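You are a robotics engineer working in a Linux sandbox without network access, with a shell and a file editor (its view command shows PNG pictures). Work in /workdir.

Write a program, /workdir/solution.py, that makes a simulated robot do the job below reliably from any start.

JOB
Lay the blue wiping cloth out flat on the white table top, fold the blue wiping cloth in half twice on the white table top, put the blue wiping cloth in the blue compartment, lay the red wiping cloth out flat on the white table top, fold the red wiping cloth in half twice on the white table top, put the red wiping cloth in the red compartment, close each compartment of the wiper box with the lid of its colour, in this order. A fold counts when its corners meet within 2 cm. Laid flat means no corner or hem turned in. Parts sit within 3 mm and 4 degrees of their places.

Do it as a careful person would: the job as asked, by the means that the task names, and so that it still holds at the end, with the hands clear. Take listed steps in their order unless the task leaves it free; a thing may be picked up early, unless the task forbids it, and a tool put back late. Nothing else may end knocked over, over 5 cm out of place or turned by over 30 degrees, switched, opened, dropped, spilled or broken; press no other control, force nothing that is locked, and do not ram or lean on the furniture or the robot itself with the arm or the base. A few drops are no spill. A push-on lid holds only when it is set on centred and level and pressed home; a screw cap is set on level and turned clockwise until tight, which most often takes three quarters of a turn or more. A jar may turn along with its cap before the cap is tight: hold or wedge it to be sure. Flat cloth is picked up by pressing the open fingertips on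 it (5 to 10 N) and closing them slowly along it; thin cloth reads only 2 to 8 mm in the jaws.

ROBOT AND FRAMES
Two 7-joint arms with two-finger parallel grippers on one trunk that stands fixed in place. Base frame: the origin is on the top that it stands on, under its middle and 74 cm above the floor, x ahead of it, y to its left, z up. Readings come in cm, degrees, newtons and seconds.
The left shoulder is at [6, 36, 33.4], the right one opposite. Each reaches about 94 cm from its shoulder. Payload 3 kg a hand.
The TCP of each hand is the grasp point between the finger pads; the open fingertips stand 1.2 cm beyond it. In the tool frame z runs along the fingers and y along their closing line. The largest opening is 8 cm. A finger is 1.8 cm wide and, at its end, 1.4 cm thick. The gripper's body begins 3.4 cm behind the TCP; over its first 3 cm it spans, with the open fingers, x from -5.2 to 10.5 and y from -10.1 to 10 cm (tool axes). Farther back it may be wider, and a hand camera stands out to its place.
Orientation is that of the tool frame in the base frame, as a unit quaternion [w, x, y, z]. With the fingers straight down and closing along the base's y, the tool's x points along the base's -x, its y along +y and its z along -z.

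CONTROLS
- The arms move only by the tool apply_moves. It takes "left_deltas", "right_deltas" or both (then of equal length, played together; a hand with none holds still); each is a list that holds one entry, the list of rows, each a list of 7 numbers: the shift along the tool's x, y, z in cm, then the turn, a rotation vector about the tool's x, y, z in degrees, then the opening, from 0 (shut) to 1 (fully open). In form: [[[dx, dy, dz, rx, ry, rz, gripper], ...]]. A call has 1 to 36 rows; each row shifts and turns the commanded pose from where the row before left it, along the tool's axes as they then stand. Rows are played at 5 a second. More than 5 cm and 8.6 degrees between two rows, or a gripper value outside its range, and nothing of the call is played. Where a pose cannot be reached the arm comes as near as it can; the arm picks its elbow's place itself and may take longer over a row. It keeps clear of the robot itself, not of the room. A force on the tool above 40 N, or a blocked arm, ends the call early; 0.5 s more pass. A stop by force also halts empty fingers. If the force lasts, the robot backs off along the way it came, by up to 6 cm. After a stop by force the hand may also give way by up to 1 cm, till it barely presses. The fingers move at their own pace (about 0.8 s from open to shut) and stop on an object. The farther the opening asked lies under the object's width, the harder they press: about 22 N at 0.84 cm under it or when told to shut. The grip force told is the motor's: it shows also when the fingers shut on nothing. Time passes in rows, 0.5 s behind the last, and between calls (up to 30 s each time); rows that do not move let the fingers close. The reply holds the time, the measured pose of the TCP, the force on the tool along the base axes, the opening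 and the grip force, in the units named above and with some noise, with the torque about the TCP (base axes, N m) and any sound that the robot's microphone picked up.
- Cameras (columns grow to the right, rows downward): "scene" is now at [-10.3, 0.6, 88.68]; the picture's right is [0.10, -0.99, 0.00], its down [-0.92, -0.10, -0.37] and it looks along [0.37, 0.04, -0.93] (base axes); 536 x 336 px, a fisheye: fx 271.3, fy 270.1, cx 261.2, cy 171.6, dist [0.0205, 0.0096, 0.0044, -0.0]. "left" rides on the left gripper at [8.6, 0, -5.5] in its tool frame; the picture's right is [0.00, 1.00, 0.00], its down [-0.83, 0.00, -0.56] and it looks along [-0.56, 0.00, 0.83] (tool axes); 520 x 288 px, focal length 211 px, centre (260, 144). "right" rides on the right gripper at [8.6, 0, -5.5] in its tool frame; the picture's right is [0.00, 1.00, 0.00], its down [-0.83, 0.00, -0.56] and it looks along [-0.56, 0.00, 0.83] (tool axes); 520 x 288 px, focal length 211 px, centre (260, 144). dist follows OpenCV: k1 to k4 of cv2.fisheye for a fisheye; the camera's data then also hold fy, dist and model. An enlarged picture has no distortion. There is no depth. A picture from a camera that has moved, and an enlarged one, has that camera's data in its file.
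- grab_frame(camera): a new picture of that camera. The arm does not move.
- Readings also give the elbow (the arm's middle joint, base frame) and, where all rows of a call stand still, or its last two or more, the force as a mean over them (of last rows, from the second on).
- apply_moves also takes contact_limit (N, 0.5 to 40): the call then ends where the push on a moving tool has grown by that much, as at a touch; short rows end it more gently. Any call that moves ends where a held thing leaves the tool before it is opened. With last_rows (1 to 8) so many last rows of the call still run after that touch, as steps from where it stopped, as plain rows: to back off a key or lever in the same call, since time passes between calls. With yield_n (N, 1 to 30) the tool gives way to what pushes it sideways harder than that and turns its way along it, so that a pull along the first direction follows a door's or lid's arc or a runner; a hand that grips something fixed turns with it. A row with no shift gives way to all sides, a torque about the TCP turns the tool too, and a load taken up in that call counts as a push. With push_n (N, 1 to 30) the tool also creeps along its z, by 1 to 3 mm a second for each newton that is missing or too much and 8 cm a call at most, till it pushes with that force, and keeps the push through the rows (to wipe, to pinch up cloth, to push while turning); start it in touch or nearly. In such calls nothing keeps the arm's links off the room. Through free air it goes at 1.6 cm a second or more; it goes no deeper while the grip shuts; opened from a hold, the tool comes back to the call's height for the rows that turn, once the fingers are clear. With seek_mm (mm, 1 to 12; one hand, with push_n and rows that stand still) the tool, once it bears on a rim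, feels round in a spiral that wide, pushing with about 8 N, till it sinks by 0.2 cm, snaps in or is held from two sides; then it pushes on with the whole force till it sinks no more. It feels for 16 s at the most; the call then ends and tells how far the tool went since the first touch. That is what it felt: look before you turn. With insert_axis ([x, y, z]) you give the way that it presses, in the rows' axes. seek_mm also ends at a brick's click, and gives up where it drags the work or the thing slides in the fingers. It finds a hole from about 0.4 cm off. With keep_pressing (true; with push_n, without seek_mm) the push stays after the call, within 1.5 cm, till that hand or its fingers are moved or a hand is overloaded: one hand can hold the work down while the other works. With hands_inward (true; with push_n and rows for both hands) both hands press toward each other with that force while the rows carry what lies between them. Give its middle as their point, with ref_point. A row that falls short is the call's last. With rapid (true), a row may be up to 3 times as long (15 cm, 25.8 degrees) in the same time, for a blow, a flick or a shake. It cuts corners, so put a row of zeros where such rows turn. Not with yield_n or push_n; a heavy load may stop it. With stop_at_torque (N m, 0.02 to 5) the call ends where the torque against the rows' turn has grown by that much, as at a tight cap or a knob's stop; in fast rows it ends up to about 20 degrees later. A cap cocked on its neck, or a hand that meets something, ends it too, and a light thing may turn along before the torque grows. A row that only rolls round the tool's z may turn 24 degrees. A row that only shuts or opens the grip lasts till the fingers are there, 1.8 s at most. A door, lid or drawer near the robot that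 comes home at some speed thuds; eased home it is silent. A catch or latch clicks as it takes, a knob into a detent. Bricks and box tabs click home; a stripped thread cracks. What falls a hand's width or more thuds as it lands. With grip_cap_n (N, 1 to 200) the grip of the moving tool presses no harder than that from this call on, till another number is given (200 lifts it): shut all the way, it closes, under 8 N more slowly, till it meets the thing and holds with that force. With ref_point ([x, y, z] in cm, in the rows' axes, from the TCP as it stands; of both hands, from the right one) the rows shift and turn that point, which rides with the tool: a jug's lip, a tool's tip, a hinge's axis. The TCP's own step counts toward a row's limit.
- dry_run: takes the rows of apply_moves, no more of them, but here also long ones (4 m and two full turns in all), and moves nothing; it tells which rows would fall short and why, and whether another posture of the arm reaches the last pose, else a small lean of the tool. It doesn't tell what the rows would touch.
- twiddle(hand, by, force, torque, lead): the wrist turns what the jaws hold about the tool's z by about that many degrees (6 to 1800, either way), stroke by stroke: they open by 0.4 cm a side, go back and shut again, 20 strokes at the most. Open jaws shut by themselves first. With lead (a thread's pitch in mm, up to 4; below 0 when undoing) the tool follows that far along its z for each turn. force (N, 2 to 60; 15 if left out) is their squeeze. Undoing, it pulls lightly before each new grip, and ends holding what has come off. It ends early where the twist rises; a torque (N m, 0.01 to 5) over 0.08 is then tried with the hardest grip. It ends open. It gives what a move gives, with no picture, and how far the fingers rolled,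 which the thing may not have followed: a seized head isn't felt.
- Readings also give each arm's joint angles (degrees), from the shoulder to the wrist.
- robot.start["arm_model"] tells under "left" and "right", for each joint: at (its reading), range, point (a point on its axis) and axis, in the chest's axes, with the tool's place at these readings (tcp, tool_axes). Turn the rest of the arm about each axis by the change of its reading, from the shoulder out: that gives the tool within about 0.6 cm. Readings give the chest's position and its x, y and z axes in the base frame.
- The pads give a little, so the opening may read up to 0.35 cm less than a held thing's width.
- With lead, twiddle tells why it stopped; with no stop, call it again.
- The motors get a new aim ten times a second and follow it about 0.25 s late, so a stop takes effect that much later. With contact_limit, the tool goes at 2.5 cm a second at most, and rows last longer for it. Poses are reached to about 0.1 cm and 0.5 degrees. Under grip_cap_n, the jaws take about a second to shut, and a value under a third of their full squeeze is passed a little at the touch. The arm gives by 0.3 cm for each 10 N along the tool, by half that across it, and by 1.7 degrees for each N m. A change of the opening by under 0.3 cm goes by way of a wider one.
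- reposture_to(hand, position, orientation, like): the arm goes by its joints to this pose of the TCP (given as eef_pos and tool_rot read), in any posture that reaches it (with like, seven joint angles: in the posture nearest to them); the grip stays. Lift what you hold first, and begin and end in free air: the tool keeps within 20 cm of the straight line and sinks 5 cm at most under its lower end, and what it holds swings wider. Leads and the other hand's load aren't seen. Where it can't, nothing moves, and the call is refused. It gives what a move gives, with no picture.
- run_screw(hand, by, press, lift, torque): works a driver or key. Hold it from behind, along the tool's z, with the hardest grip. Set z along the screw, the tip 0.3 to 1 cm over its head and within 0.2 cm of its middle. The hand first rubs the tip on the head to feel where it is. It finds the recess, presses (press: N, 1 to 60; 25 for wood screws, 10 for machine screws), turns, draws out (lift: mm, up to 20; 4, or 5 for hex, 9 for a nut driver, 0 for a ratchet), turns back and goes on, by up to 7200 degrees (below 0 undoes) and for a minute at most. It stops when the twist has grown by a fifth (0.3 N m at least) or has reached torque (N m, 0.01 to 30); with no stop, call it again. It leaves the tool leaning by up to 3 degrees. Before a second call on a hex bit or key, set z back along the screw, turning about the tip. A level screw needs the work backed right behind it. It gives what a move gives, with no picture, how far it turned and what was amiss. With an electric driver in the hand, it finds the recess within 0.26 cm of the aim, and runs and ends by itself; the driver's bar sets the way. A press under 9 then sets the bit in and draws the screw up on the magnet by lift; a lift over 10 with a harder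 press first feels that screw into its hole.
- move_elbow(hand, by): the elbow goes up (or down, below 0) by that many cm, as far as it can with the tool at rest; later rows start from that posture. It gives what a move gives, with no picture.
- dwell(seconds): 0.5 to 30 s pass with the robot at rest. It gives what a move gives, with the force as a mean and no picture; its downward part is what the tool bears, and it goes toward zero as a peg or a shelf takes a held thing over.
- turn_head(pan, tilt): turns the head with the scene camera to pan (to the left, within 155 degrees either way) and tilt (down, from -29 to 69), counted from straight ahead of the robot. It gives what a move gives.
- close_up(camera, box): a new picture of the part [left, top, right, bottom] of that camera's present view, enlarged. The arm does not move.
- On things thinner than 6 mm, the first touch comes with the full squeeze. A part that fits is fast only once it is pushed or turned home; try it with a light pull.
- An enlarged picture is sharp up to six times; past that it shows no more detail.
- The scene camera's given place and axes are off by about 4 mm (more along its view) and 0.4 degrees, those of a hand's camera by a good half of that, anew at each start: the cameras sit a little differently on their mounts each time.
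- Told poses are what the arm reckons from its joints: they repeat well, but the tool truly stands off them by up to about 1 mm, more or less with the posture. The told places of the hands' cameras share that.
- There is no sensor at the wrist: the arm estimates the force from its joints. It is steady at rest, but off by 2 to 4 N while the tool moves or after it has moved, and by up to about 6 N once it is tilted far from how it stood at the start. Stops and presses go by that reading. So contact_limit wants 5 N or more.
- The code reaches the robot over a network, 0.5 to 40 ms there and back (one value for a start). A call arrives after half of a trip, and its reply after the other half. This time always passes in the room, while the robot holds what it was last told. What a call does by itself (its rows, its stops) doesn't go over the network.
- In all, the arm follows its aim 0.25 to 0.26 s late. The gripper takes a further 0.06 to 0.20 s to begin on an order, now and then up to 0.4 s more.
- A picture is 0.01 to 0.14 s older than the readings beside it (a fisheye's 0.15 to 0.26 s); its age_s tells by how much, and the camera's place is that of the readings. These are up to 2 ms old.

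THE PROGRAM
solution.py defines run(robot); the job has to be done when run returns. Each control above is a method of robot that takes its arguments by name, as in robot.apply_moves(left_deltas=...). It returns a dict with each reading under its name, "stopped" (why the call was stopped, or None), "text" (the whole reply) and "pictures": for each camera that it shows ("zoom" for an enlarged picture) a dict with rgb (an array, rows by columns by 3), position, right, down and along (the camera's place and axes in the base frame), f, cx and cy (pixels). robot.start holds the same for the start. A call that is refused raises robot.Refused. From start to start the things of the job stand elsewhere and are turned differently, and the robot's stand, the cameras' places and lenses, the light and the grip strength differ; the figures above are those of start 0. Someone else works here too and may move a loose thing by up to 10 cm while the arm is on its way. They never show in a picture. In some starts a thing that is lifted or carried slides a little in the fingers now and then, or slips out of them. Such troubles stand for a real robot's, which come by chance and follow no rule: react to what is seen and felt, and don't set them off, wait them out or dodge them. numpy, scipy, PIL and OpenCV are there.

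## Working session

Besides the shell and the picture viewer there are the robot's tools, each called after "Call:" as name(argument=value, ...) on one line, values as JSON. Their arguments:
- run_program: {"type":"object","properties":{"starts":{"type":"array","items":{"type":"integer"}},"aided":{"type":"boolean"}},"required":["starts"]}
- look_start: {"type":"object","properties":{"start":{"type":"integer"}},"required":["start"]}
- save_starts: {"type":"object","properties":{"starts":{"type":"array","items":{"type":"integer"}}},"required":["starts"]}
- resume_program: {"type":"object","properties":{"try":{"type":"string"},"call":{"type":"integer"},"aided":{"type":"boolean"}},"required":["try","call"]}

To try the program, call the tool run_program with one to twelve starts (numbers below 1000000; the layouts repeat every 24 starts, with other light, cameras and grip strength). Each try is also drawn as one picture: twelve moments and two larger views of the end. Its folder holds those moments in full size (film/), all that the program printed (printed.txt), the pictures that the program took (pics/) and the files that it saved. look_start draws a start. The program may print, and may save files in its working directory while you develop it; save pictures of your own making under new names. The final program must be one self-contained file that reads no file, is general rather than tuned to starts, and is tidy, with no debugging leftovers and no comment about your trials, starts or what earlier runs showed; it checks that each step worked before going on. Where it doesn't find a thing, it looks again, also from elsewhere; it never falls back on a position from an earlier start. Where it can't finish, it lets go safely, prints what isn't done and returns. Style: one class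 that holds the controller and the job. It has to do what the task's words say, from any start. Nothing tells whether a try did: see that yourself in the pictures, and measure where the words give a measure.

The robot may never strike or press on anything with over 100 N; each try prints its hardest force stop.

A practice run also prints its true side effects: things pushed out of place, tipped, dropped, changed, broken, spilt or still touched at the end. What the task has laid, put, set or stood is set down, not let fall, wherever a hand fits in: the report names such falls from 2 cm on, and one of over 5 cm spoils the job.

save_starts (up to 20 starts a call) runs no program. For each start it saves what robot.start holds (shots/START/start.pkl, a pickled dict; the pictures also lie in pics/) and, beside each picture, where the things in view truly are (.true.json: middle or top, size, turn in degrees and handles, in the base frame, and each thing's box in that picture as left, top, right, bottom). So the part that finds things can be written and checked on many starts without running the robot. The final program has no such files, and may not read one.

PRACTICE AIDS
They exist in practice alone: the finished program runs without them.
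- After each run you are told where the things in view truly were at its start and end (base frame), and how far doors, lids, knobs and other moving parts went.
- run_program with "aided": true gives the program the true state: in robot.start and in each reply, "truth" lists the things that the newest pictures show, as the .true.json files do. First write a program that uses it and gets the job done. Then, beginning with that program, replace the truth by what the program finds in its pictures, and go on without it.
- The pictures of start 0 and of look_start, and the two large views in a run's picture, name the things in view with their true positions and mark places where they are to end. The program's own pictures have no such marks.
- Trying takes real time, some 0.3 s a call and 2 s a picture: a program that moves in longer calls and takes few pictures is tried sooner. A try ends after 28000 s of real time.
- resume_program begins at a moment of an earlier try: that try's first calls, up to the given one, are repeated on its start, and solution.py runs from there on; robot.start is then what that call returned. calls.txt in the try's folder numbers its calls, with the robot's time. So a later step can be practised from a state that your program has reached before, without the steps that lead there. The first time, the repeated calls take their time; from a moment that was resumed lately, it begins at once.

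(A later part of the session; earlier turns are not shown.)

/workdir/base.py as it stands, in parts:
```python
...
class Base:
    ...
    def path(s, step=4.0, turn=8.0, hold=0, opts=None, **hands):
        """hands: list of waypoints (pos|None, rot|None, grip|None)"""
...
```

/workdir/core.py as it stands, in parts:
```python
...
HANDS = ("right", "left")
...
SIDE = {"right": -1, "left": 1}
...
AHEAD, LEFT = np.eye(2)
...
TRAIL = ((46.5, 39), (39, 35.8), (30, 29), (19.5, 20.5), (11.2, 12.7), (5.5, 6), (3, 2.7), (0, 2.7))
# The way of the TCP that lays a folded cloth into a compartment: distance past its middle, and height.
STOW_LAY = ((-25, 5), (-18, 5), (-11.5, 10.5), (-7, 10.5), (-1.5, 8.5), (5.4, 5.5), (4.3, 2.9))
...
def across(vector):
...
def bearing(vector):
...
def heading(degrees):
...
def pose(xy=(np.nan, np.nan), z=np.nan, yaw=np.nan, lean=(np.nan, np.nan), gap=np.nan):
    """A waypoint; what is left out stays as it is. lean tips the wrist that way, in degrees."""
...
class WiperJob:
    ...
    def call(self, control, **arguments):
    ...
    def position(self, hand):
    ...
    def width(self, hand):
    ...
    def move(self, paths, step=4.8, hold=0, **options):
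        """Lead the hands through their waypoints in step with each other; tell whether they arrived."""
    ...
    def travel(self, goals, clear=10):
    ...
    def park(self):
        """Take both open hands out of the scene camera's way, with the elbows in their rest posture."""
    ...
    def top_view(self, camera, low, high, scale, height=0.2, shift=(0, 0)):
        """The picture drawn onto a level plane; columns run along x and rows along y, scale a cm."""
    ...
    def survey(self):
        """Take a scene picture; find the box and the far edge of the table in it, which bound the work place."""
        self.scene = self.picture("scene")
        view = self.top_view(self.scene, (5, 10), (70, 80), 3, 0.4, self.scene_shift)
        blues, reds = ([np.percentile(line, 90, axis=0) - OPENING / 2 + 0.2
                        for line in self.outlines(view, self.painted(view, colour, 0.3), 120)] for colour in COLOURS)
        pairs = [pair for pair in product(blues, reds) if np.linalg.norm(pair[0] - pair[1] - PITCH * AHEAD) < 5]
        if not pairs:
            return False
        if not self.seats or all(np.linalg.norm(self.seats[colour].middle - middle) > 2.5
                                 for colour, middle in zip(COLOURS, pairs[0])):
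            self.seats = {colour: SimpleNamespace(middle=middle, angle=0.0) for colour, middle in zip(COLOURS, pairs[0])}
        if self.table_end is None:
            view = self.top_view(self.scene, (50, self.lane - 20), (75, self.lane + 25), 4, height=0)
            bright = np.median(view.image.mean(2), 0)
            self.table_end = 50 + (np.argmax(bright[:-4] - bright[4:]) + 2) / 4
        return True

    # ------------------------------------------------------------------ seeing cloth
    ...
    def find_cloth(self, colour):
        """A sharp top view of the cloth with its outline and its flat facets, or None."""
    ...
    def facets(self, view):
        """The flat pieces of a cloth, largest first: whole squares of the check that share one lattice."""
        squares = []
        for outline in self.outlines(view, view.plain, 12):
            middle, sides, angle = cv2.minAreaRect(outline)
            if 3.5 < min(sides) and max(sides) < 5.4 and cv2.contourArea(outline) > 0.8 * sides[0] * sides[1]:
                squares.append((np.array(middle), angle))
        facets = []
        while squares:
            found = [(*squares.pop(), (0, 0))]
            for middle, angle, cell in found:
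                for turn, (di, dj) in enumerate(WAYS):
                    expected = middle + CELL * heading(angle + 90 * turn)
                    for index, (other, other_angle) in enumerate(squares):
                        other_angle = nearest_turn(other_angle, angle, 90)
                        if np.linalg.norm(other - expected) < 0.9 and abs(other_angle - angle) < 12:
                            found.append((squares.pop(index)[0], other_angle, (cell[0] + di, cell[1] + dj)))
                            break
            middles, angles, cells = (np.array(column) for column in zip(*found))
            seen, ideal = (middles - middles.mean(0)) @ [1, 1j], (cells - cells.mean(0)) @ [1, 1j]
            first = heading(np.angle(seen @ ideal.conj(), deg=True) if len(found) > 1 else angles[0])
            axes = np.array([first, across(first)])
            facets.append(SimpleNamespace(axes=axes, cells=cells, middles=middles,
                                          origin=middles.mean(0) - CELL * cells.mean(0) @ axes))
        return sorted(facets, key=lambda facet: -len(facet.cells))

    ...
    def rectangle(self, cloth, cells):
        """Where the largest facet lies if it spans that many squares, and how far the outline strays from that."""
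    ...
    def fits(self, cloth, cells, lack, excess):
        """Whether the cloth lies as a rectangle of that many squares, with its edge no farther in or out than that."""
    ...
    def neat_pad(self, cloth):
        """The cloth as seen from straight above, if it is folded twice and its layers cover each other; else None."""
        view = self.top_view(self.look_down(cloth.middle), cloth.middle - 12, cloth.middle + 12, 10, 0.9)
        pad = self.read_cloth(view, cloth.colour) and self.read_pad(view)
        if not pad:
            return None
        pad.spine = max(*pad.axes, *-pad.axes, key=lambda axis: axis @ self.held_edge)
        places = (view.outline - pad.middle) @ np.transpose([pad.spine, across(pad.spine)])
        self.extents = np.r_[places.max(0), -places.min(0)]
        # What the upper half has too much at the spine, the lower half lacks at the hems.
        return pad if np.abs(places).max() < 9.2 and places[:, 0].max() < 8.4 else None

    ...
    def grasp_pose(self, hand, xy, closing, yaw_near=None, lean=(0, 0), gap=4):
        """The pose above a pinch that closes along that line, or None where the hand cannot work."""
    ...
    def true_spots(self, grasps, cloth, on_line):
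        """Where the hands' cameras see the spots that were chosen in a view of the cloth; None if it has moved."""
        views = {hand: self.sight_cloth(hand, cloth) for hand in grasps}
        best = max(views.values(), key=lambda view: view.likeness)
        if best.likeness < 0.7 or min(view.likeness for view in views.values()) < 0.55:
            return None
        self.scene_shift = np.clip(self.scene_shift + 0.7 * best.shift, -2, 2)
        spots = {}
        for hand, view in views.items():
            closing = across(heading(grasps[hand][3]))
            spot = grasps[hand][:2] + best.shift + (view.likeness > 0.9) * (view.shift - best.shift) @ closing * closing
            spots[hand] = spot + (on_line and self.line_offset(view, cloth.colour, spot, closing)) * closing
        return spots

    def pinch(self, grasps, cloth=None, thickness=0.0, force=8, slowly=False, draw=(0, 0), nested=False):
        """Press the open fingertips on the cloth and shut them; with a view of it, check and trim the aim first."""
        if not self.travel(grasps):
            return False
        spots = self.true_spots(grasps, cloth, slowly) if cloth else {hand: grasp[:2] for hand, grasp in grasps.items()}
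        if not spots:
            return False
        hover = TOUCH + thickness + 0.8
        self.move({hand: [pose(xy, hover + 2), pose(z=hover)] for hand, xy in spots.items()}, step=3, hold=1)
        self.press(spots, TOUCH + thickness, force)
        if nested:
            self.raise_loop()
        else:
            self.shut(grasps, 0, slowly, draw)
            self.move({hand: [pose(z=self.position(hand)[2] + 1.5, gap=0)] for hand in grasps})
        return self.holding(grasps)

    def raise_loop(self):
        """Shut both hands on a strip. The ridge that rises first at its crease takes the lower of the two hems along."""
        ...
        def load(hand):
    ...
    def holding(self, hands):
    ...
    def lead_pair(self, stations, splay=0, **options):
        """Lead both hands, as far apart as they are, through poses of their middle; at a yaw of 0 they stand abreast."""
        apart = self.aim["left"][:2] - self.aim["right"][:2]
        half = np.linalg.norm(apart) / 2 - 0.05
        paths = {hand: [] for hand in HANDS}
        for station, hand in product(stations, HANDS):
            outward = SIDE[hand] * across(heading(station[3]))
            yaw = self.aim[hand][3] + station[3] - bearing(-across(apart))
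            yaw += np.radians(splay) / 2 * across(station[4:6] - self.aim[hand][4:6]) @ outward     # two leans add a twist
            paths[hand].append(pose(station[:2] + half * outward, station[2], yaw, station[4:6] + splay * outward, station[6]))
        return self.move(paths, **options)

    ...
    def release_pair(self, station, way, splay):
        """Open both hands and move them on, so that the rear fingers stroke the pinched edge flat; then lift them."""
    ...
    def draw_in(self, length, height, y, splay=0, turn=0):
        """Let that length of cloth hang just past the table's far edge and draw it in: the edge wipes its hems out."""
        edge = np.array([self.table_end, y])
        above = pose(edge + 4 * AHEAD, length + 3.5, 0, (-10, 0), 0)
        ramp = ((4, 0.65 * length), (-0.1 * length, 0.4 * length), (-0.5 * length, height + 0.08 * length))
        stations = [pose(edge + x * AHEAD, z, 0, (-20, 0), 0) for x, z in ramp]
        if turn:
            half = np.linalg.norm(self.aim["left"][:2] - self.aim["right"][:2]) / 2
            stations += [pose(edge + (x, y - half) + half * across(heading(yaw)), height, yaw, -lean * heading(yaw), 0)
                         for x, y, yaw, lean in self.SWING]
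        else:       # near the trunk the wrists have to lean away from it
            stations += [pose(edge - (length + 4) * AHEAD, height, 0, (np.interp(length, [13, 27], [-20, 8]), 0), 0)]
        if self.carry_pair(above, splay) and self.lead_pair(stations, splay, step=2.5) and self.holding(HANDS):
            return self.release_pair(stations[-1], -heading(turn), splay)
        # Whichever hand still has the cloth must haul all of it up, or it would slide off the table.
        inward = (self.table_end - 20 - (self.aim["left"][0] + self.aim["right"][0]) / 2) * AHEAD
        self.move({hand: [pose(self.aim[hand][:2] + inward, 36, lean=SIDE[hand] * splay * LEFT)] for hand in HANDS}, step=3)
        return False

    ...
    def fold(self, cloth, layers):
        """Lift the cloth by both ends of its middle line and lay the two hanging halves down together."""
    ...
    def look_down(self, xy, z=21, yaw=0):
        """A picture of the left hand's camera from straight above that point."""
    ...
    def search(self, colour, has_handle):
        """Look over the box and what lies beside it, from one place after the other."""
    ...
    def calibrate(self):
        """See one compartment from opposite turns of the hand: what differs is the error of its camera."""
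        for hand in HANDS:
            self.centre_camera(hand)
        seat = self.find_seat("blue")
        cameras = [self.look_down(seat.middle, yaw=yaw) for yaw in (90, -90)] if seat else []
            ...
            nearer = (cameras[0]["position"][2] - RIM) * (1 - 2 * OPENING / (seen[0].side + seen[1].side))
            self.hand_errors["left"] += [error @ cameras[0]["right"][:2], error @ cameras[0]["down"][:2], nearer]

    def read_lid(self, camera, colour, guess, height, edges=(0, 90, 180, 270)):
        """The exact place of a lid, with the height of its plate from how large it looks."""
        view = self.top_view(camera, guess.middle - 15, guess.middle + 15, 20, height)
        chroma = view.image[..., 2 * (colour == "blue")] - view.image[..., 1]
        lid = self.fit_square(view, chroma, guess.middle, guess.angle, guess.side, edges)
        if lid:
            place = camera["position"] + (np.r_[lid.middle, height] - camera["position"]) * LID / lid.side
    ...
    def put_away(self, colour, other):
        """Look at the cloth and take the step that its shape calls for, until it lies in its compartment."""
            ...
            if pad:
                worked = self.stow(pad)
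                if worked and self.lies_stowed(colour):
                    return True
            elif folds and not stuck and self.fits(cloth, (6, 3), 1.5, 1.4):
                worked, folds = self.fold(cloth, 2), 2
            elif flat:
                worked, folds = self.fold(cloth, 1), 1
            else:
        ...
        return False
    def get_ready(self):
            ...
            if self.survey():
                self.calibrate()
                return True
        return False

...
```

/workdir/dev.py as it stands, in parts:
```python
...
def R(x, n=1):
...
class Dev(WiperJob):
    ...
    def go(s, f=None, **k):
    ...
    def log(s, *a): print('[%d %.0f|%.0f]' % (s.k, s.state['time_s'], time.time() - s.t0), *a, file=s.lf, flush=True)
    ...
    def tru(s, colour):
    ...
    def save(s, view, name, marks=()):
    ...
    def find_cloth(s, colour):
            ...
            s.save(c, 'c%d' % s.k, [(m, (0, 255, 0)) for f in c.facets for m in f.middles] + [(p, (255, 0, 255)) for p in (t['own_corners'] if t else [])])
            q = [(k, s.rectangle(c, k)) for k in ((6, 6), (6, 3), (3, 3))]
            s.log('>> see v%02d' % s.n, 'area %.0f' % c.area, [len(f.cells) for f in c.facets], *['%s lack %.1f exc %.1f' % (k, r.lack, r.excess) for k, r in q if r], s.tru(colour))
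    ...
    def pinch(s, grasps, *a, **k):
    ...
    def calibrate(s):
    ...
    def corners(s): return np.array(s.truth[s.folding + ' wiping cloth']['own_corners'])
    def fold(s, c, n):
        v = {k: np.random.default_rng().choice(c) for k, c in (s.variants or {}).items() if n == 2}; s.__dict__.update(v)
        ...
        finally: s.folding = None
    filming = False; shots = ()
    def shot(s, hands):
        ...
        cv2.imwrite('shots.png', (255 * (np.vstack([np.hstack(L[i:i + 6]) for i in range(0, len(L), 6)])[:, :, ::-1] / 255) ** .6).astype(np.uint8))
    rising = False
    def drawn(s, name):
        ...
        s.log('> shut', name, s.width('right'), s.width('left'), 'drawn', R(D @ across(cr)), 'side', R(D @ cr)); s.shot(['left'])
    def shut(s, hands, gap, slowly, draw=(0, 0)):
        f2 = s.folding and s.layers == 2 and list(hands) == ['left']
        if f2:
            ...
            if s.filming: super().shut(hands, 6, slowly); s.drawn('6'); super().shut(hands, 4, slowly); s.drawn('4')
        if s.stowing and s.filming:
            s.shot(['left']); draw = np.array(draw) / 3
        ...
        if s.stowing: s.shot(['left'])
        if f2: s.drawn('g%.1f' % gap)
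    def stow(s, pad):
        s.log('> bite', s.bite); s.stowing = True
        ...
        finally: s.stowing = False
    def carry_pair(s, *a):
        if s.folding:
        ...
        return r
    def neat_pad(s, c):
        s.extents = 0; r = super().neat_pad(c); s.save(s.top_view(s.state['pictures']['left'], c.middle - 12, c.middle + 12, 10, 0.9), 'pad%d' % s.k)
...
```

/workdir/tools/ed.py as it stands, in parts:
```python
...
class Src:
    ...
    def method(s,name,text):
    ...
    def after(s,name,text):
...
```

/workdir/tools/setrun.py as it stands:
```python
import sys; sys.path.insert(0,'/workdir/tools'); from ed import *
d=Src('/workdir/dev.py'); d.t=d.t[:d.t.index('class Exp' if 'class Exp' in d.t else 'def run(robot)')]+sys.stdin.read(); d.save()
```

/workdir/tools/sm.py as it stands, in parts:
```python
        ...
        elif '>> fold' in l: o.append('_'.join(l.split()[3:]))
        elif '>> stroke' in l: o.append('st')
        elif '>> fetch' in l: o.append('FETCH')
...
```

```bash
cd /workdir && cut -c1-170 runs/085_start3/log.txt | tail -16; ls runs/085_start3 runs/085_start3/film
```

```text
[12 187|31] > drawn [15.0,-14.2,-14.8,14.8] [-14.2,-15.1,14.6,14.2] [12.9,-13.0,-13.0,13.0] [-14.8,-14.8,14.9,14.1]
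[13 190|40] app r [65.96,-10.79,16.58] F [0.0,0.0,1.0] w 0.24 q [12,26,12,112,-16,34,-54]
[13 190|40] app l [65.99,15.39,16.42] F [0.0,-3.0,1.0] w 0.24 q [2,24,17,116,-19,33,-58]
[13 190|40] > hang 0.24 0.24 [[67.0,-12.6,2.1],[69.3,-12.3,2.4],[68.1,17.1,2.0],[67.1,16.3,1.8]]
[14 197|74] app r [62.46,-15.91,2.68] F [-1.0,-0.0,0.0] w 0.24 q [-30,54,47,113,-51,34,-132]
[14 197|74] app l [36.21,-15.89,2.53] F [2.0,-0.0,1.0] w 0.24 q [82,43,-22,106,16,43,50]
[15 199|79] app r [62.41,-21.91,2.36] F [-1.0,1.0,0.0] w 3.24 q [-30,48,42,115,-54,38,-131]
[15 199|79] app l [36.31,-21.96,2.24] F [1.0,2.0,-0.0] w 3.24 q [79,47,-18,100,22,37,48]
[16 201|81] app r [62.34,-7.81,10.71] F [0.0,-0.0,-1.0] w 3.24 q [-19,46,50,106,-46,50,-124]
[16 201|81] app l [36.3,-7.94,10.63] F [3.0,-2.0,1.0] w 3.24 q [81,22,-25,130,18,31,42]
[17 206|86] app r [52.96,-43.86,17.01] F [0.0,-0.0,-0.0] w 4.02 q [-62,5,52,142,-8,35,-94]
[17 206|86] app l [46.9,62.1,17.03] F [1.0,-2.0,0.0] w 3.99 q [10,6,-42,140,7,36,-128]
[18 208|88] rep r [53.01,-43.96,17.03] F [0.0,1.0,-0.0] w 4.02 q [-13,3,3,142,0,35,-100]
[19 210|90] rep l [46.96,61.98,17.06] F [2.0,-1.0,-1.0] w 3.99 q [-32,4,-0,140,0,35,-122]
[20 210|92] > survey 27.23333 62.0
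[21 210|93] >> see v02 area 399 [16] (6, 3) lack 2.6 exc 0.1 open 0.51 top 1.2 pair 1.2 all 29.7 [[63.9,-2.9,-1.1],[64.2,-2.7,0.0],[34.5,-3.2,0.5],[34.8,-3.2,0.4]]
runs/085_start3:
calls.txt
film
film.png
log.txt
pics
printed.txt
solution.py
v01_c4.png
v02_c21.png

runs/085_start3/film:
00_0s.png
01_19s.png
02_33s.png
03_55s.png
04_75s.png
05_87s.png
06_111s.png
07_127s.png
08_155s.png
09_174s.png
10_197s.png
11_210s.png
```

View /workdir/runs/085_start3/film.png

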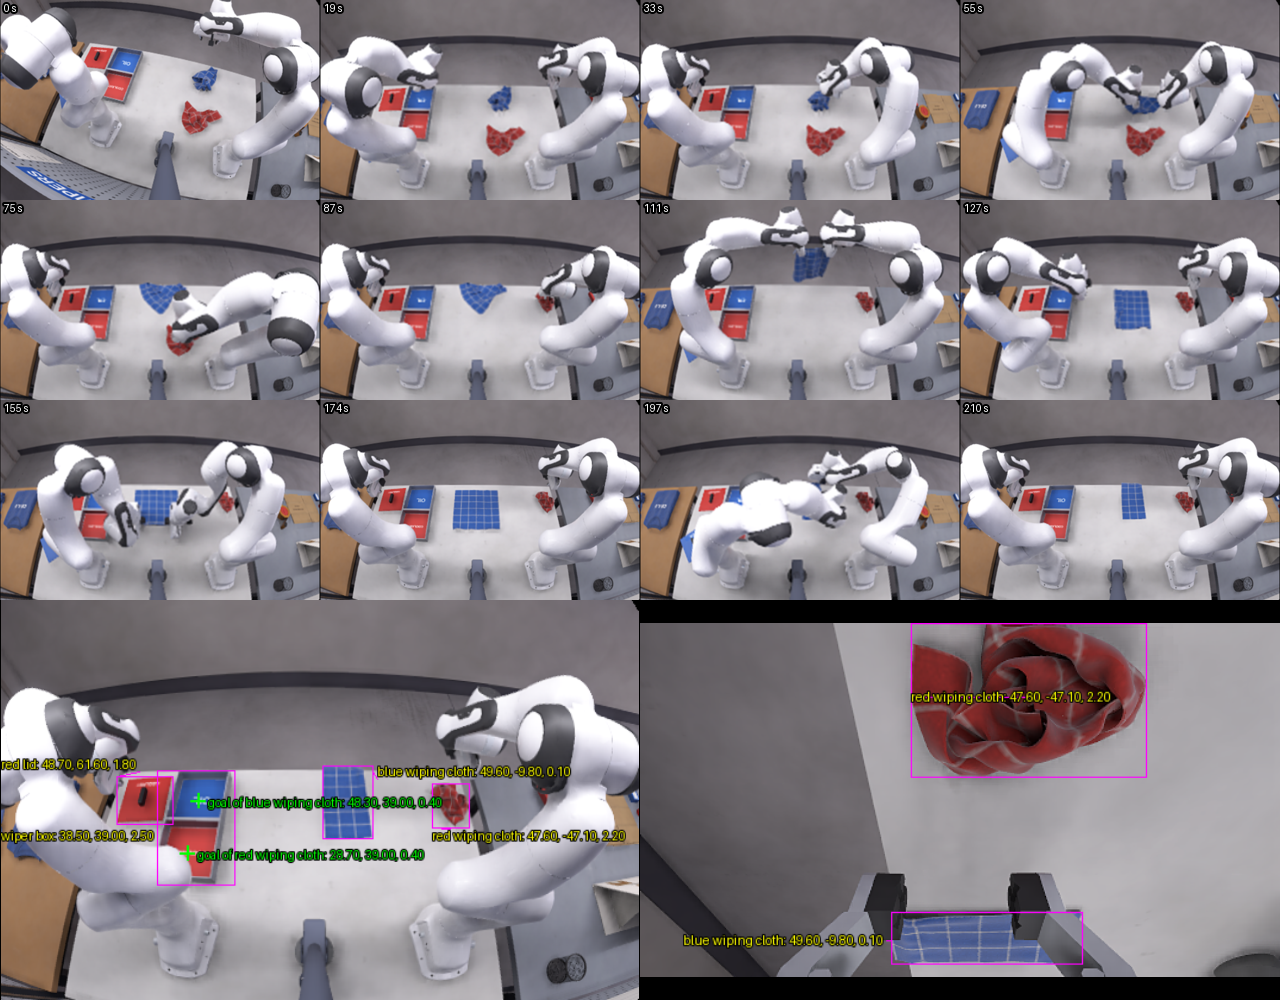

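```bash
cd /workdir && python3 - <<'E'
import json,glob
for f in sorted(glob.glob('shots/*/pics/*scene*.true.json'))[:30]:
    T=json.load(open(f)); T=T if isinstance(T,list) else T.get('things',T)
    for t in T:
        if t['name']=='white table top': print(f.split('/')[1],{k:v for k,v in t.items() if k in('top','size','yaw')},end='; ')
E
cat > tools/exp_e.py <<'E'
class Exp(Dev):
    box = [160, 128, 360, 288]
    def shot(s, hands):
        s.shots += tuple(cv2.resize(s.call('close_up', camera=h, box=s.box)['pictures']['zoom']['rgb'], (400, 320), interpolation=cv2.INTER_AREA)[::-1, ::SIDE[h]] for h in hands)
        L = list(s.shots) + [s.shots[0] * 0] * (-len(s.shots) % 4)
        cv2.imwrite('shots.png', (255 * (np.vstack([np.hstack(L[i:i + 4]) for i in range(0, len(L), 4)])[:, :, ::-1] / 255) ** 0.6).astype(np.uint8))
    def look(s, name, hands=('left',)):
        s.shot(hands); s.log('> T', name, s.width('right'), s.width('left'), R(s.corners()))
def f(s):
    s.park(); s.survey()
    for k in s.seats.values(): k.middle[1] = 39
    c = s.find_cloth('blue'); s.fold(c, 1); s.park(); c = s.find_cloth('blue'); s.folding = 'blue'
    C = s.corners(); y = C[:, 1].mean() - 7.4; xe, xn = C[:, 0].max(), C[:, 0].min(); E = s.table_end; phi = 38; splay = 16
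    d, cl = -heading(90 - phi), heading(-phi)
    def st(px, pz, g):
        x, z = np.array([px, pz]) - 1.15 * d - g / 2 * cl
        return pose((x, y), z, 0, (phi, 0), g)
    a = st(xe + 1.2, 4, 8)
    s.travel({h: pose(a[:2] + 6.1 * SIDE[h] * LEFT, 10, -90 * SIDE[h], splay * SIDE[h] * LEFT, 8) for h in HANDS})
    s.lead_pair([a, st(xe + 1.2, -3.6, 8)], splay, step=2); s.look('down')
    s.lead_pair([st(E + 0.5, -3.6, 8)], splay, step=1); s.look('in')
    s.lead_pair([st(E + 0.5, -1, 5)], splay, step=0.5); s.look('up1')
    s.lead_pair([st(E + 0.5, 0.4, 3.5)], splay, step=0.4); s.look('up2')
    s.lead_pair([st(E + 0.1, 0.9, 0)], splay, step=0.25, hold=1); s.look('shut', HANDS)
    m = (xe + xn) / 2
    P = lambda x, z, l: pose((x, y), z, 0, (l, 0), 0)
    s.lead_pair([P(m + 12, 7, 25), P(m + 7, 12, 10), P(m, 14, 0)], splay, step=2); s.look('top', HANDS)
    end = P(xn + 1.4, 3, -12)
    s.lead_pair([P(m - 7, 12, -8), P(m - 12, 7, -12), end], splay, step=2); s.look('laid', HANDS)
    s.release_pair(end, -AHEAD, splay); s.park(); c = s.find_cloth('blue'); s.held_edge = AHEAD; s.neat_pad(c)
def run(robot):
    Exp(robot).go(f, SWING=((-11, 0, 0, 20), (-11, 0, 22, 20), (-11, 0, 45, 20), (-9, 0, 68, 15), (-4, 0, 90, 10), (0.6, -0.5, 90, 10)))
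E
python3 tools/setrun.py < tools/exp_e.py
```

```text
0 {'top': [19.5, 11.0, 0.0], 'size': [128.0, 83.0], 'yaw': 90.0}; 1 {'top': [19.5, 11.0, 0.0], 'size': [128.0, 83.0], 'yaw': 90.0}; 10 {'top': [19.5, 11.0, 0.0], 'size': [128.0, 83.0], 'yaw': 90.0}; 11 {'top': [19.5, 11.0, 0.0], 'size': [128.0, 83.0], 'yaw': 90.0}; 12 {'top': [19.5, 11.0, 0.0], 'size': [128.0, 83.0], 'yaw': 90.0}; 13 {'top': [19.5, 11.0, 0.0], 'size': [128.0, 83.0], 'yaw': 90.0}; 14 {'top': [19.5, 11.0, 0.0], 'size': [128.0, 83.0], 'yaw': 90.0}; 15 {'top': [19.5, 11.0, 0.0], 'size': [128.0, 83.0], 'yaw': 90.0}; 16 {'top': [19.5, 11.0, 0.0], 'size': [128.0, 83.0], 'yaw': 90.0}; 17 {'top': [19.5, 11.0, 0.0], 'size': [128.0, 83.0], 'yaw': 90.0}; 18 {'top': [19.5, 6.0, 0.0], 'size': [128.0, 83.0], 'yaw': 90.0}; 19 {'top': [19.5, 11.0, 0.0], 'size': [128.0, 83.0], 'yaw': 90.0}; 2 {'top': [19.5, 11.0, 0.0], 'size': [128.0, 83.0], 'yaw': 90.0}; 20 {'top': [19.5, 11.0, 0.0], 'size': [128.0, 83.0], 'yaw': 90.0}; 21 {'top': [19.5, 11.0, 0.0], 'size': [128.0, 83.0], 'yaw': 90.0}; 22 {'top': [19.5, 11.0, 0.0], 'size': [128.0, 83.0], 'yaw': 90.0}; 23 {'top': [19.5, 11.0, 0.0], 'size': [128.0, 83.0], 'yaw': 90.0}; 3 {'top': [19.5, 11.0, 0.0], 'size': [128.0, 83.0], 'yaw': 90.0}; 4 {'top': [19.5, 11.0, 0.0], 'size': [128.0, 83.0], 'yaw': 90.0}; 5 {'top': [19.5, 11.0, 0.0], 'size': [128.0, 83.0], 'yaw': 90.0}; 6 {'top': [19.5, 11.0, 0.0], 'size': [128.0, 83.0], 'yaw': 90.0}; 7 {'top': [19.5, 11.0, 0.0], 'size': [128.0, 83.0], 'yaw': 90.0}; 8 {'top': [19.5, 11.0, 0.0], 'size': [128.0, 83.0], 'yaw': 90.0}; 9 {'top': [19.5, 11.0, 0.0], 'size': [128.0, 83.0], 'yaw': 90.0}; 
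```

Call:
resume_program(try="040_start3", call=81, aided=true)

```text
start 3: the program ran to its end; ended at 244 s after 46 calls; force stops 0; side effects: none; picture: runs/086_start3/film.png
truly, at the start (base frame, cm): blue wiping cloth middle [48.5, -15.3, 1.8], its own corners [[47.1, -16.9, 0.1], [41.3, -9.3, 3.0], [44.9, -18.1, 5.2], [58.4, -21.1, 0.1]], 25% lying open; white table top top [19.5, 11.0, 0.0], turned 90.0 degrees; blue compartment top [48.3, 39.0, 0.4], turned 90.0 degrees; red wiping cloth middle [22.5, -16.7, 1.5], its own corners [[23.2, -27.4, 0.1], [26.2, -18.1, 0.1], [31.3, -6.5, 0.1], [14.7, -11.4, 0.1]], 32% lying open; red compartment top [28.7, 39.0, 0.4], turned 90.0 degrees; blue lid middle [14.7, 65.6, 1.8], turned 129.0 degrees; red lid middle [48.7, 61.6, 1.8], turned 94.0 degrees
truly, at the end (base frame, cm): blue wiping cloth middle [41.2, -3.7, 0.4], its own corners [[33.7, 3.9, 0.3], [33.4, 3.8, 0.1], [35.7, 3.1, 0.2], [35.8, 3.1, 0.1]], 29% lying open; white table top top [19.5, 11.0, 0.0], turned 90.0 degrees; blue compartment top [48.3, 39.0, 0.4], turned 90.0 degrees; red wiping cloth middle [47.6, -47.1, 2.2], its own corners [[45.8, -52.2, 0.1], [52.6, -44.9, 0.1], [56.3, -51.2, 0.5], [48.3, -45.9, 0.2]], 19% lying open; red compartment top [28.7, 39.0, 0.4], turned 90.0 degrees; blue lid middle [14.7, 65.6, 1.8], turned 129.0 degrees; red lid middle [48.7, 61.6, 1.8], turned 94.0 degrees
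```

```bash
cd /workdir && cat > tools/r.sh <<'E'
d=$(ls -d /workdir/runs/* | tail -1); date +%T; grep -E "> T|>> in|>> res|STOP|CRASH|> shut|>> see|>> pad|>> !|Error" $d/log.txt | cut -c1-190; python3 /workdir/tools/small.py $d/shots.png
E
bash tools/r.sh; cat tools/small.py
```

```text
02:49:44
[4 174|5] >> see v01 area 820 [36] (6, 6) lack 0.9 exc 0.1 open 0.99 top 1.5 pair 29.6 all 41.5 [[27.8,-13.8,0.3],[57.0,-14.0,0.4],[57.0,15.7,0.1],[27.4,14.6,0.1]]
[21 210|88] >> see v02 area 399 [16] (6, 3) lack 2.5 exc 0.2 open 0.52 top 1.3 pair 1.2 all 29.7 [[63.8,3.5,-1.1],[64.2,3.6,0.0],[34.5,3.0,0.5],[34.8,3.1,0.4]]
[24 218|97] > T down 8.01 8.01 [[63.8,3.5,-1.1],[64.2,3.6,0.0],[34.5,3.0,0.5],[34.8,3.1,0.4]]
[26 220|100] > T in 8.01 8.01 [[63.8,3.5,-1.1],[64.2,3.6,0.0],[34.5,3.0,0.5],[34.8,3.1,0.4]]
[28 221|105] > T up1 5.04 4.98 [[63.8,3.4,1.6],[63.5,3.5,2.2],[34.5,3.0,0.5],[34.8,3.1,0.4]]
[30 222|110] > T up2 3.45 3.54 [[63.4,3.4,2.1],[63.4,3.4,2.4],[34.5,3.0,0.5],[34.8,3.1,0.4]]
[33 224|118] > T shut 0.3 0.27 [[63.4,3.3,2.3],[63.4,3.3,2.5],[34.8,2.8,0.5],[35.0,2.8,0.4]]
[36 227|129] > T top 0.3 0.27 [[49.5,3.2,14.7],[49.4,3.2,14.7],[35.3,2.9,0.5],[35.5,2.9,0.4]]
[39 230|140] > T laid 0.3 0.27 [[35.9,3.1,3.7],[35.8,3.1,3.7],[35.7,3.1,0.3],[35.9,3.1,0.1]]
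[44 239|154] >> see v03 area 218 [7] (3, 3) lack 0.4 exc 0.8 open 0.29 top 1.5 pair 0.4 all 2.5 [[33.7,3.9,0.3],[33.4,3.8,0.1],[35.7,3.1,0.2],[35.8,3.1,0.1]]
[46 244|159] >> pad False [8.5,7.3,7.2,7.7] open 0.29 top 1.5 pair 0.4 all 2.5 [[33.7,3.9,0.3],[33.4,3.8,0.1],[35.7,3.1,0.2],[35.8,3.1,0.1]]
import sys,cv2
im=cv2.imread(sys.argv[1]); cv2.imwrite('/workdir/view/s.png',cv2.resize(im,None,fx=.7,fy=.7,interpolation=cv2.INTER_AREA))
```

View /workdir/view/s.png

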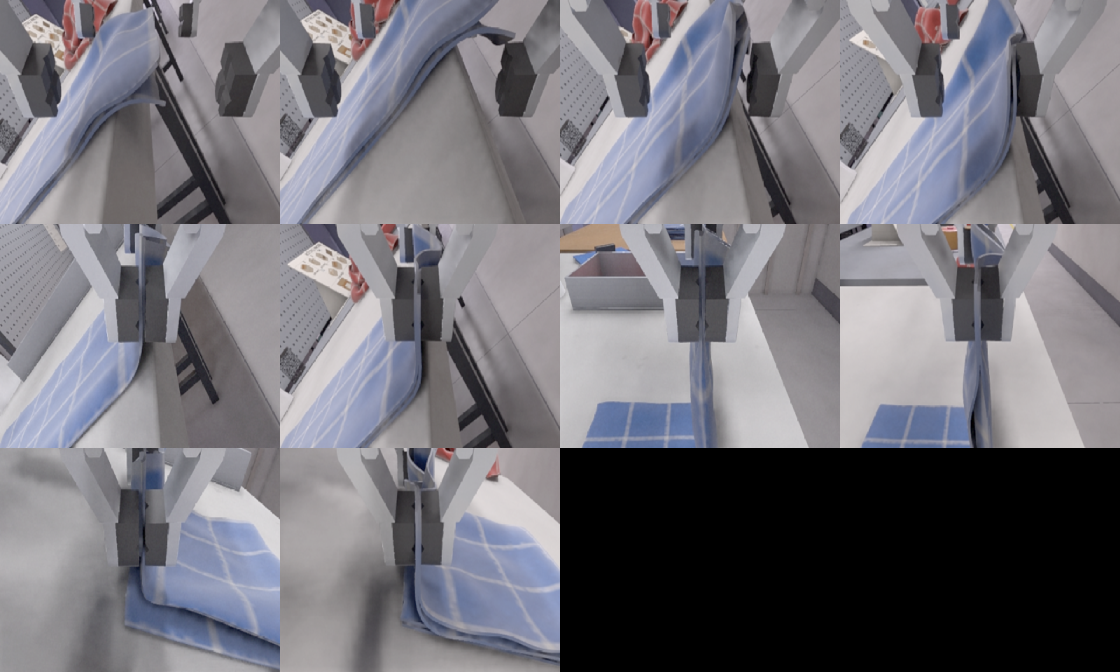

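```bash
cd /workdir && python3 - <<'E'
import cv2,glob,numpy as np
L=[cv2.imread(f) for f in sorted(glob.glob('runs/086_start3/v0[2-4]*'))]
H=max(i.shape[0] for i in L)
cv2.imwrite('view/s.png',cv2.resize(np.hstack([np.pad(i,((0,H-i.shape[0]),(0,4),(0,0))) for i in L]),None,fx=1.5,fy=1.5))
E
grep -h "> survey" runs/082*/log.txt runs/068*/log.txt -m1 | awk '{print $NF}' | tr '\n' ' '
```

```text
62.75 62.5 62.5 62.75 64.25 62.5 62.0 62.75 61.75 62.5 63.5 63.0 62.25 62.5 62.0 63.0 62.0 61.75 62.0 62.0 62.25 62.25 62.5 63.0 
```

View /workdir/view/s.png

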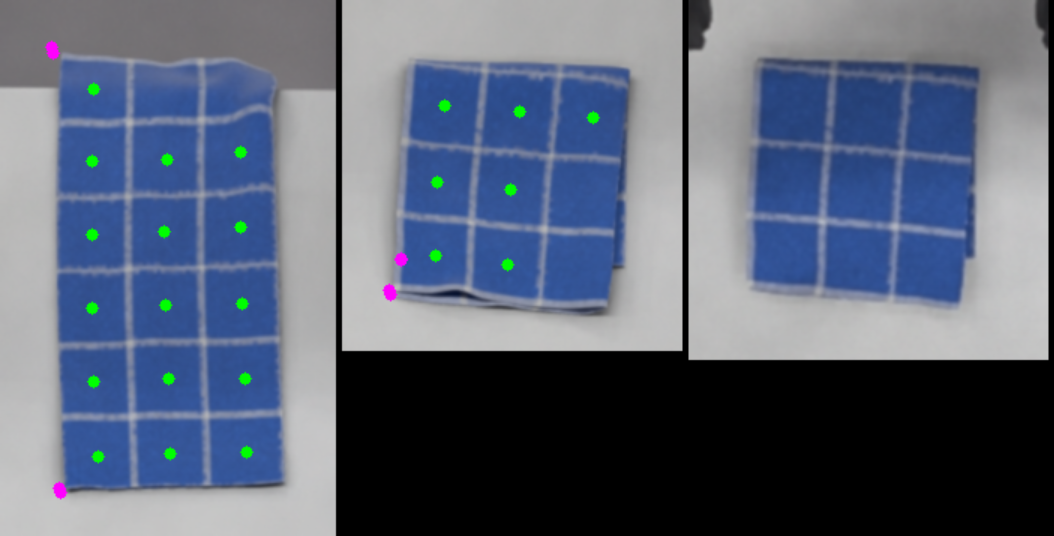

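```bash
cd /workdir && grep -E "^\[(2[2-9]|3[0-9]|40) .*app" runs/086_start3/log.txt | cut -c1-100 | sed -n '1~1p' | awk '{print $1,$4,$5,$7}' | paste - - ; python3 - <<'E'
import sys; sys.path.insert(0,'tools'); from ed import *
s=Src()
s.rep('''            yaw += np.radians(splay) / 2 * across(station[4:6] - self.aim[hand][4:6]) @ outward     # two leans add a twist
''','')
s.rep("in self.SWING]","in SWING]")
s.rep('''# The way of the TCP that lays a folded''','''# The way of the right TCP that turns a cloth folded once until one end juts out past the table: x, y, yaw, lean.
SWING = ((-11, 0, 0, 20), (-11, 0, 22, 20), (-11, 0, 45, 20), (-9, 0, 68, 15), (-4, 0, 90, 10), (0.5, -0.5, 90, 10))
# The way of the outer fingertips that scoop up that end: distance past the table, height, and opening of the jaws.
SCOOP = ((3.5, 4, 8), (3.5, -3.6, 8), (0.5, -3.6, 8), (0.5, -1, 5), (0.5, 0.4, 3.5), (0.1, 0.9, 0))
# The way of the TCPs that turn it over like a page: distance from the other end, height and lean.
PAGE = ((27, 7, 25), (22, 11.7, 10), (15.5, 13.5, 0), (9, 11.5, -8), (4.5, 7, -12), (3.3, 3, -12))
# The way of the TCP that lays a folded''')
s.rep('''            view = self.top_view(self.scene, (50, self.lane - 20), (75, self.lane + 25), 4, height=0)
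            bright = np.median(view.image.mean(2), 0)
            self.table_end = 50 + (np.argmax(bright[:-4] - bright[4:]) + 2) / 4
        return True
''','''            self.table_end = self.far_edge(self.scene, (50, self.lane - 20), (75, self.lane + 25), 4)
        return True

    def far_edge(self, camera, low, high, scale):
        """The x within that window where the white of the table falls off."""
        bright = np.median(self.top_view(camera, low, high, scale, height=0).image.mean(2), 0)
        return low[0] + (np.argmax(bright[:-4] - bright[4:]) + 2) / scale
''')
s.rep('''error @ cameras[0]["down"][:2], nearer]
''','''error @ cameras[0]["down"][:2], nearer]

    def measure_edge(self):
        """Find the far edge of the table from close by; that also tells how far off the scene camera saw it."""
        rough = np.array([self.table_end, self.lane + 20])
        self.table_end = self.far_edge(self.look_down(rough - 3 * AHEAD), rough - (5, 15), rough + (5, 15), 20)
        self.scene_shift[0] = self.table_end - rough[0]
''')
s.rep('''                self.calibrate()
''','''                self.calibrate()
                self.measure_edge()
''')
s.rep("self.scene_shift + 0.7 * best.shift, -2, 2)","self.scene_shift + 0.7 * best.shift, -3, 3)")
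s.rep('''            if 3.5 < min(sides) and max(sides) < 5.4 and cv2.contourArea(outline) > 0.8 * sides[0] * sides[1]:
''','''            whole = 3.5 < min(sides) and max(sides) < 5.4 and cv2.contourArea(outline) > 0.8 * sides[0] * sides[1]
            if whole and middle[0] < self.table_end - 2.5:
''')
s.after('fits','''
    def jutting_strip(self, cloth):
        """The near end and the way of a cloth that is neatly folded once and juts out past the table; else None."""
        strip = self.rectangle(cloth, (5, 3))
        if not strip or strip.squares < 12:
            return None
        strip.way = strip.axes[0] * np.sign(strip.axes[0][0])
        strip.end = strip.middle - 12.3 * strip.way
        strip.jut = strip.end[0] + 29.6 - self.table_end
        sides = [strip.end + 26 * strip.way + side * across(strip.way) for side in (-7.25, 7.25)]
        depths = np.r_[strip.depths[(strip.border - strip.middle) @ strip.way < 12],
                       [cv2.pointPolygonTest(cloth.outline, tuple(point), True) for point in sides]]
        strip.stray = np.abs(depths).max()
        self.extents = [*strip.end, bearing(strip.way), strip.jut, depths.min(), depths.max()]
        return strip if abs(bearing(strip.way)) < 5 and 1.2 < strip.jut < 3.3 and strip.stray < 1.4 else None
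''')
s.rep(", draw=(0, 0), nested=False):",", draw=(0, 0)):")
s.rep('''        if nested:
            self.raise_loop()
        else:
            self.shut(grasps, 0, slowly, draw)
            self.move({hand: [pose(z=self.position(hand)[2] + 1.5, gap=0)] for hand in grasps})
''','''        self.shut(grasps, 0, slowly, draw)
        self.move({hand: [pose(z=self.position(hand)[2] + 1.5, gap=0)] for hand in grasps})
''')
s.method('raise_loop','')
s.method('fold','''
    def fold_once(self, cloth):
        """Lift the flat cloth by both ends of its middle line and lay the two hanging halves down together."""
        square = self.rectangle(cloth, (6, 6))
        crease = max(*square.axes, *-square.axes, key=lambda axis: axis @ LEFT)
        grasps = {hand: self.grasp_pose(hand, square.middle + 13.2 * SIDE[hand] * crease, across(crease),
                                        bearing(crease) - 90 - 90 * SIDE[hand], gap=3.8) for hand in HANDS}
        return (all(grasp is not None for grasp in grasps.values()) and self.pinch(grasps, cloth, slowly=True)
                and self.draw_in(13, 2.6, self.lane + 6, turn=90))

    def fold_again(self, strip):
        """Scoop up both layers of the end that juts out past the table, and lay it onto the other end."""
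        lean, splay = 38, 16
        edge = np.array([self.table_end, (strip.end + 28 * strip.way)[1]])
        scoop = []
        for *tip, gap in SCOOP:
            x, z = tip + 1.15 * heading(90 - lean) - gap / 2 * heading(-lean)
            scoop.append(pose(edge + x * AHEAD, z, 0, (lean, 0), gap))
        page = [pose(strip.end + along * strip.way, z, share * bearing(strip.way), tilt * strip.way, 0)
                for (along, z, tilt), share in zip(PAGE, np.linspace(0, 2, len(PAGE)))]
        above = {hand: pose(scoop[0][:2] + 6.15 * SIDE[hand] * LEFT, 10, -90 * SIDE[hand], splay * SIDE[hand] * LEFT, 8)
                 for hand in HANDS}
        if (self.travel(above) and self.lead_pair(scoop[:2], splay, step=2) and self.lead_pair(scoop[2:], splay, step=0.4, hold=2)
                and self.holding(HANDS) and self.lead_pair(page, splay, step=2) and self.holding(HANDS)):
            return self.release_pair(page[-1], -strip.way, splay)
        return False
''')
s.rep("key=lambda axis: axis @ self.held_edge)\n        places","key=lambda axis: axis @ AHEAD)\n        places")
s.rep('''            if pad:
                worked = self.stow(pad)''','''            strip = folds and not stuck and self.jutting_strip(cloth)
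            if pad:
                worked = self.stow(pad)''')
s.rep('''            elif folds and not stuck and self.fits(cloth, (6, 3), 1.5, 1.4):
                worked, folds = self.fold(cloth, 2), 2
            elif flat:
                worked, folds = self.fold(cloth, 1), 1''','''            elif strip:
                worked, folds = self.fold_again(strip), 2
            elif flat:
                worked, folds = self.fold_once(cloth), 1''')
s.save()
d=Src('dev.py')
a=d.t.index("    def fold(s, c, n):"); b=d.t.index("    filming = False")
d.t=d.t[:a]+'''    def fold_once(s, c): s.log('>> fold1'); s.colour = c.colour; return super().fold_once(c)
    def jutting_strip(s, c):
        s.extents = 0; r = super().jutting_strip(c); s.colour = c.colour
        if s.extents != 0: s.log('>> strip', bool(r), R(s.extents), s.tru(c.colour))
        return r
    def fold_again(s, q):
        v = {k: np.random.default_rng().choice(c) for k, c in (s.variants or {}).items()}; s.__dict__.update(v)
        s.log('>> fold2', *v.values()); s.folding = s.colour
        try: return super().fold_again(q)
        finally: s.folding = None
    def lead_pair(s, st, *a, **k):
        r = super().lead_pair(st, *a, **k)
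        if s.folding and st[-1][6] == 0: s.log('>> held', s.width('right'), s.width('left'), s.tru(s.folding)); s.shot(HANDS)
        return r
    def measure_edge(s): super().measure_edge(); s.log('>> edge %.2f %.2f' % (s.table_end, s.scene_shift[0]))
'''+d.t[b:]
a=d.t.index("    rising = False"); b=d.t.index("        if s.stowing and s.filming:")
d.t=d.t[:a]+"    def shut(s, hands, gap, slowly, draw=(0, 0)):\n"+d.t[b:]
d.rep("        if f2: s.drawn('g%.1f' % gap)\n","")
a=d.t.index("    def carry_pair(s, *a):"); b=d.t.index("    def neat_pad(s, c):")
d.t=d.t[:a]+d.t[b:]
d.rep("((6, 6), (6, 3), (3, 3))","((6, 6), (3, 3))")
d.save()
m=Src('tools/sm.py')
m.rep("        elif '>> stroke' in l:","""        elif '>> strip' in l: t=re.search(r'pair (\\S+)',l); o.append('S'+l.split()[4][0]+(f'({t[1]})' if t else ''))
        elif '>> held' in l:
            if o[-1].startswith('fold2'): o.append('['+','.join(x.lstrip('0') for x in l.split()[4:6])+']')
        elif '>> stroke' in l:""")
open('tools/sm.py','w').write(m.t)
E
cat <<'E' | python3 tools/setrun.py
def run(robot):
    def f(s):
        s.park(); s.survey(); s.measure_edge(); s.put_away('blue', None)
    Dev(robot).go(f, rounds=3, accept=True, filming=True)
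E
cat > tools/r.sh <<'E'
d=$(ls -d /workdir/runs/* | tail -1); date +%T; grep -E "> T|>> in|>> res|STOP|CRASH|>> strip|>> held|>> edge|>> pinch|>> pad|>> !|Error" $d/log.txt | cut -c1-190; python3 /workdir/tools/small.py $d/shots.png
E
```

```text
[22 r [62.85,-10.2,10.06] [0.0,0.0,0.0]	[22 l [63.13,2.09,10.08] [1.0,0.0,0.0]
[23 r [62.88,-10.2,-0.21] [2.0,-1.0,0.0]	[23 l [63.15,1.98,-0.16] [1.0,1.0,2.0]
[25 r [60.02,-10.17,-0.14] [2.0,0.0,0.0]	[25 l [60.25,1.9,-0.06] [1.0,-1.0,1.0]
[27 r [61.21,-10.09,1.53] [2.0,-1.0,1.0]	[27 l [61.42,1.9,1.58] [1.0,0.0,0.0]
[29 r [61.78,-9.98,2.41] [2.0,-0.0,0.0]	[29 l [62.01,1.79,2.53] [1.0,-0.0,1.0]
[31 r [62.74,-9.96,1.81] [0.0,-0.0,0.0]	[31 l [62.95,1.76,1.9] [-0.0,-1.0,2.0]
[34 r [49.27,-9.96,13.97] [0.0,0.0,0.0]	[34 l [49.45,1.68,14.03] [1.0,-0.0,-0.0]
[37 r [35.76,-9.96,2.98] [-1.0,-2.0,2.0]	[37 l [36.02,1.6,3.05] [-0.0,-2.0,2.0]
[40 r [29.83,-9.95,2.68] [-0.0,0.0,1.0]	[40 l [30.08,1.46,2.78] [2.0,-2.0,-0.0]
```

Call:
resume_program(try="040_start3", call=81, aided=true)

```text
start 3: the program ran to its end; ended at 292 s after 64 calls; force stops 0; side effects: none; picture: runs/087_start3/film.png
truly, at the start (base frame, cm): blue wiping cloth middle [48.5, -15.3, 1.8], its own corners [[47.1, -16.9, 0.1], [41.3, -9.3, 3.0], [44.9, -18.1, 5.2], [58.4, -21.1, 0.1]], 25% lying open; white table top top [19.5, 11.0, 0.0], turned 90.0 degrees; blue compartment top [48.3, 39.0, 0.4], turned 90.0 degrees; red wiping cloth middle [22.5, -16.7, 1.5], its own corners [[23.2, -27.4, 0.1], [26.2, -18.1, 0.1], [31.3, -6.5, 0.1], [14.7, -11.4, 0.1]], 32% lying open; red compartment top [28.7, 39.0, 0.4], turned 90.0 degrees; blue lid middle [14.7, 65.6, 1.8], turned 129.0 degrees; red lid middle [48.7, 61.6, 1.8],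 turned 94.0 degrees
truly, at the end (base frame, cm): blue wiping cloth middle [47.9, 39.7, 0.9], its own corners [[41.0, 32.9, 1.2], [41.4, 31.7, 0.5], [40.8, 33.0, 0.6], [40.8, 33.3, 0.5]], 26% lying open; white table top top [19.5, 11.0, 0.0], turned 90.0 degrees; blue compartment top [48.3, 39.0, 0.4], turned 90.0 degrees; red wiping cloth middle [47.6, -47.1, 2.2], its own corners [[45.8, -52.2, 0.1], [52.6, -44.9, 0.1], [56.3, -51.2, 0.5], [48.3, -45.9, 0.2]], 19% lying open; red compartment top [28.7, 39.0, 0.4], turned 90.0 degrees; blue lid middle [14.7, 65.6, 1.8], turned 129.0 degrees; red lid middle [48.7, 61.6, 1.8], turned 94.0 degrees; wiper box middle [38.5, 39.0, 2.5], turned 90.0 degrees
```

```bash
cd /workdir && bash tools/r.sh
```

```text
02:55:53
[4 178|6] >> edge 61.90 -0.10
[17 197|31] >> pinch True r [42,-13,90] w0.24 l [42,13,-90] w0.24
[26 223|78] >> strip True [34.4,-6.3,1.4,2.1,-0.4,0.2] open 0.50 top 1.3 pair 1.1 all 29.7 [[63.7,1.6,-0.8],[64.0,1.7,0.3],[34.3,1.1,0.5],[34.5,1.2,0.4]]
[29 234|94] >> held 0.27 0.3 open 0.50 top 2.9 pair 0.2 all 28.7 [[63.2,1.4,2.7],[63.2,1.3,2.9],[34.6,1.3,0.5],[34.8,1.3,0.4]]
[32 239|121] >> held 0.27 0.3 open 0.24 top 4.3 pair 0.2 all 4.6 [[37.1,0.8,4.3],[37.0,0.6,4.3],[35.3,1.4,0.3],[35.4,1.4,0.1]]
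[41 253|145] >> pad True [7.4,7.2,7.1,7.3] open 0.27 top 1.5 pair 0.3 all 2.5 [[33.4,1.0,0.2],[33.1,0.9,0.1],[35.3,1.4,0.3],[35.5,1.5,0.1]]
[58 272|186] >> pinch True l [47,-6,-88] w0.33
[64 292|238] >> inbox True [8.4,8.7] open 0.26 top 2.5 pair 1.4 all 1.7 [[41.0,32.9,1.2],[41.4,31.7,0.5],[40.8,33.0,0.6],[40.8,33.3,0.5]]
```

View /workdir/runs/087_start3/shots.png

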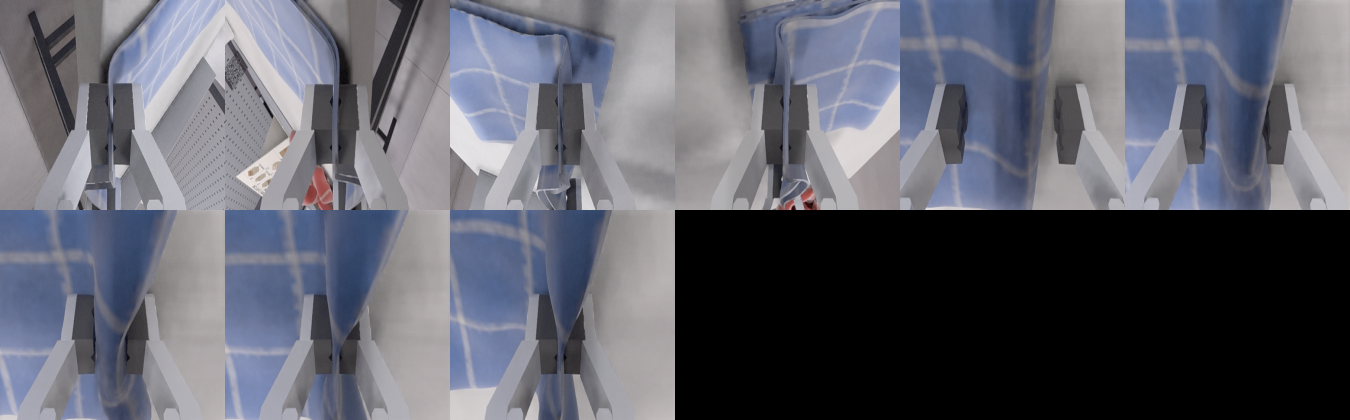

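```bash
cd /workdir && cat > tools/vv.py <<'E'
import cv2,glob,numpy as np,sys
L=[cv2.imread(f) for p in sys.argv[2:] for f in sorted(glob.glob('/workdir/runs/'+p))]
H=max(i.shape[0] for i in L); k=float(sys.argv[1])
cv2.imwrite('/workdir/view/s.png',cv2.resize(np.hstack([np.pad(i,((0,H-i.shape[0]),(0,4),(0,0))) for i in L]),None,fx=k,fy=k))
E
python3 tools/vv.py 1.3 '087*/v0[2-9]*'
```

```text
(no output)
```

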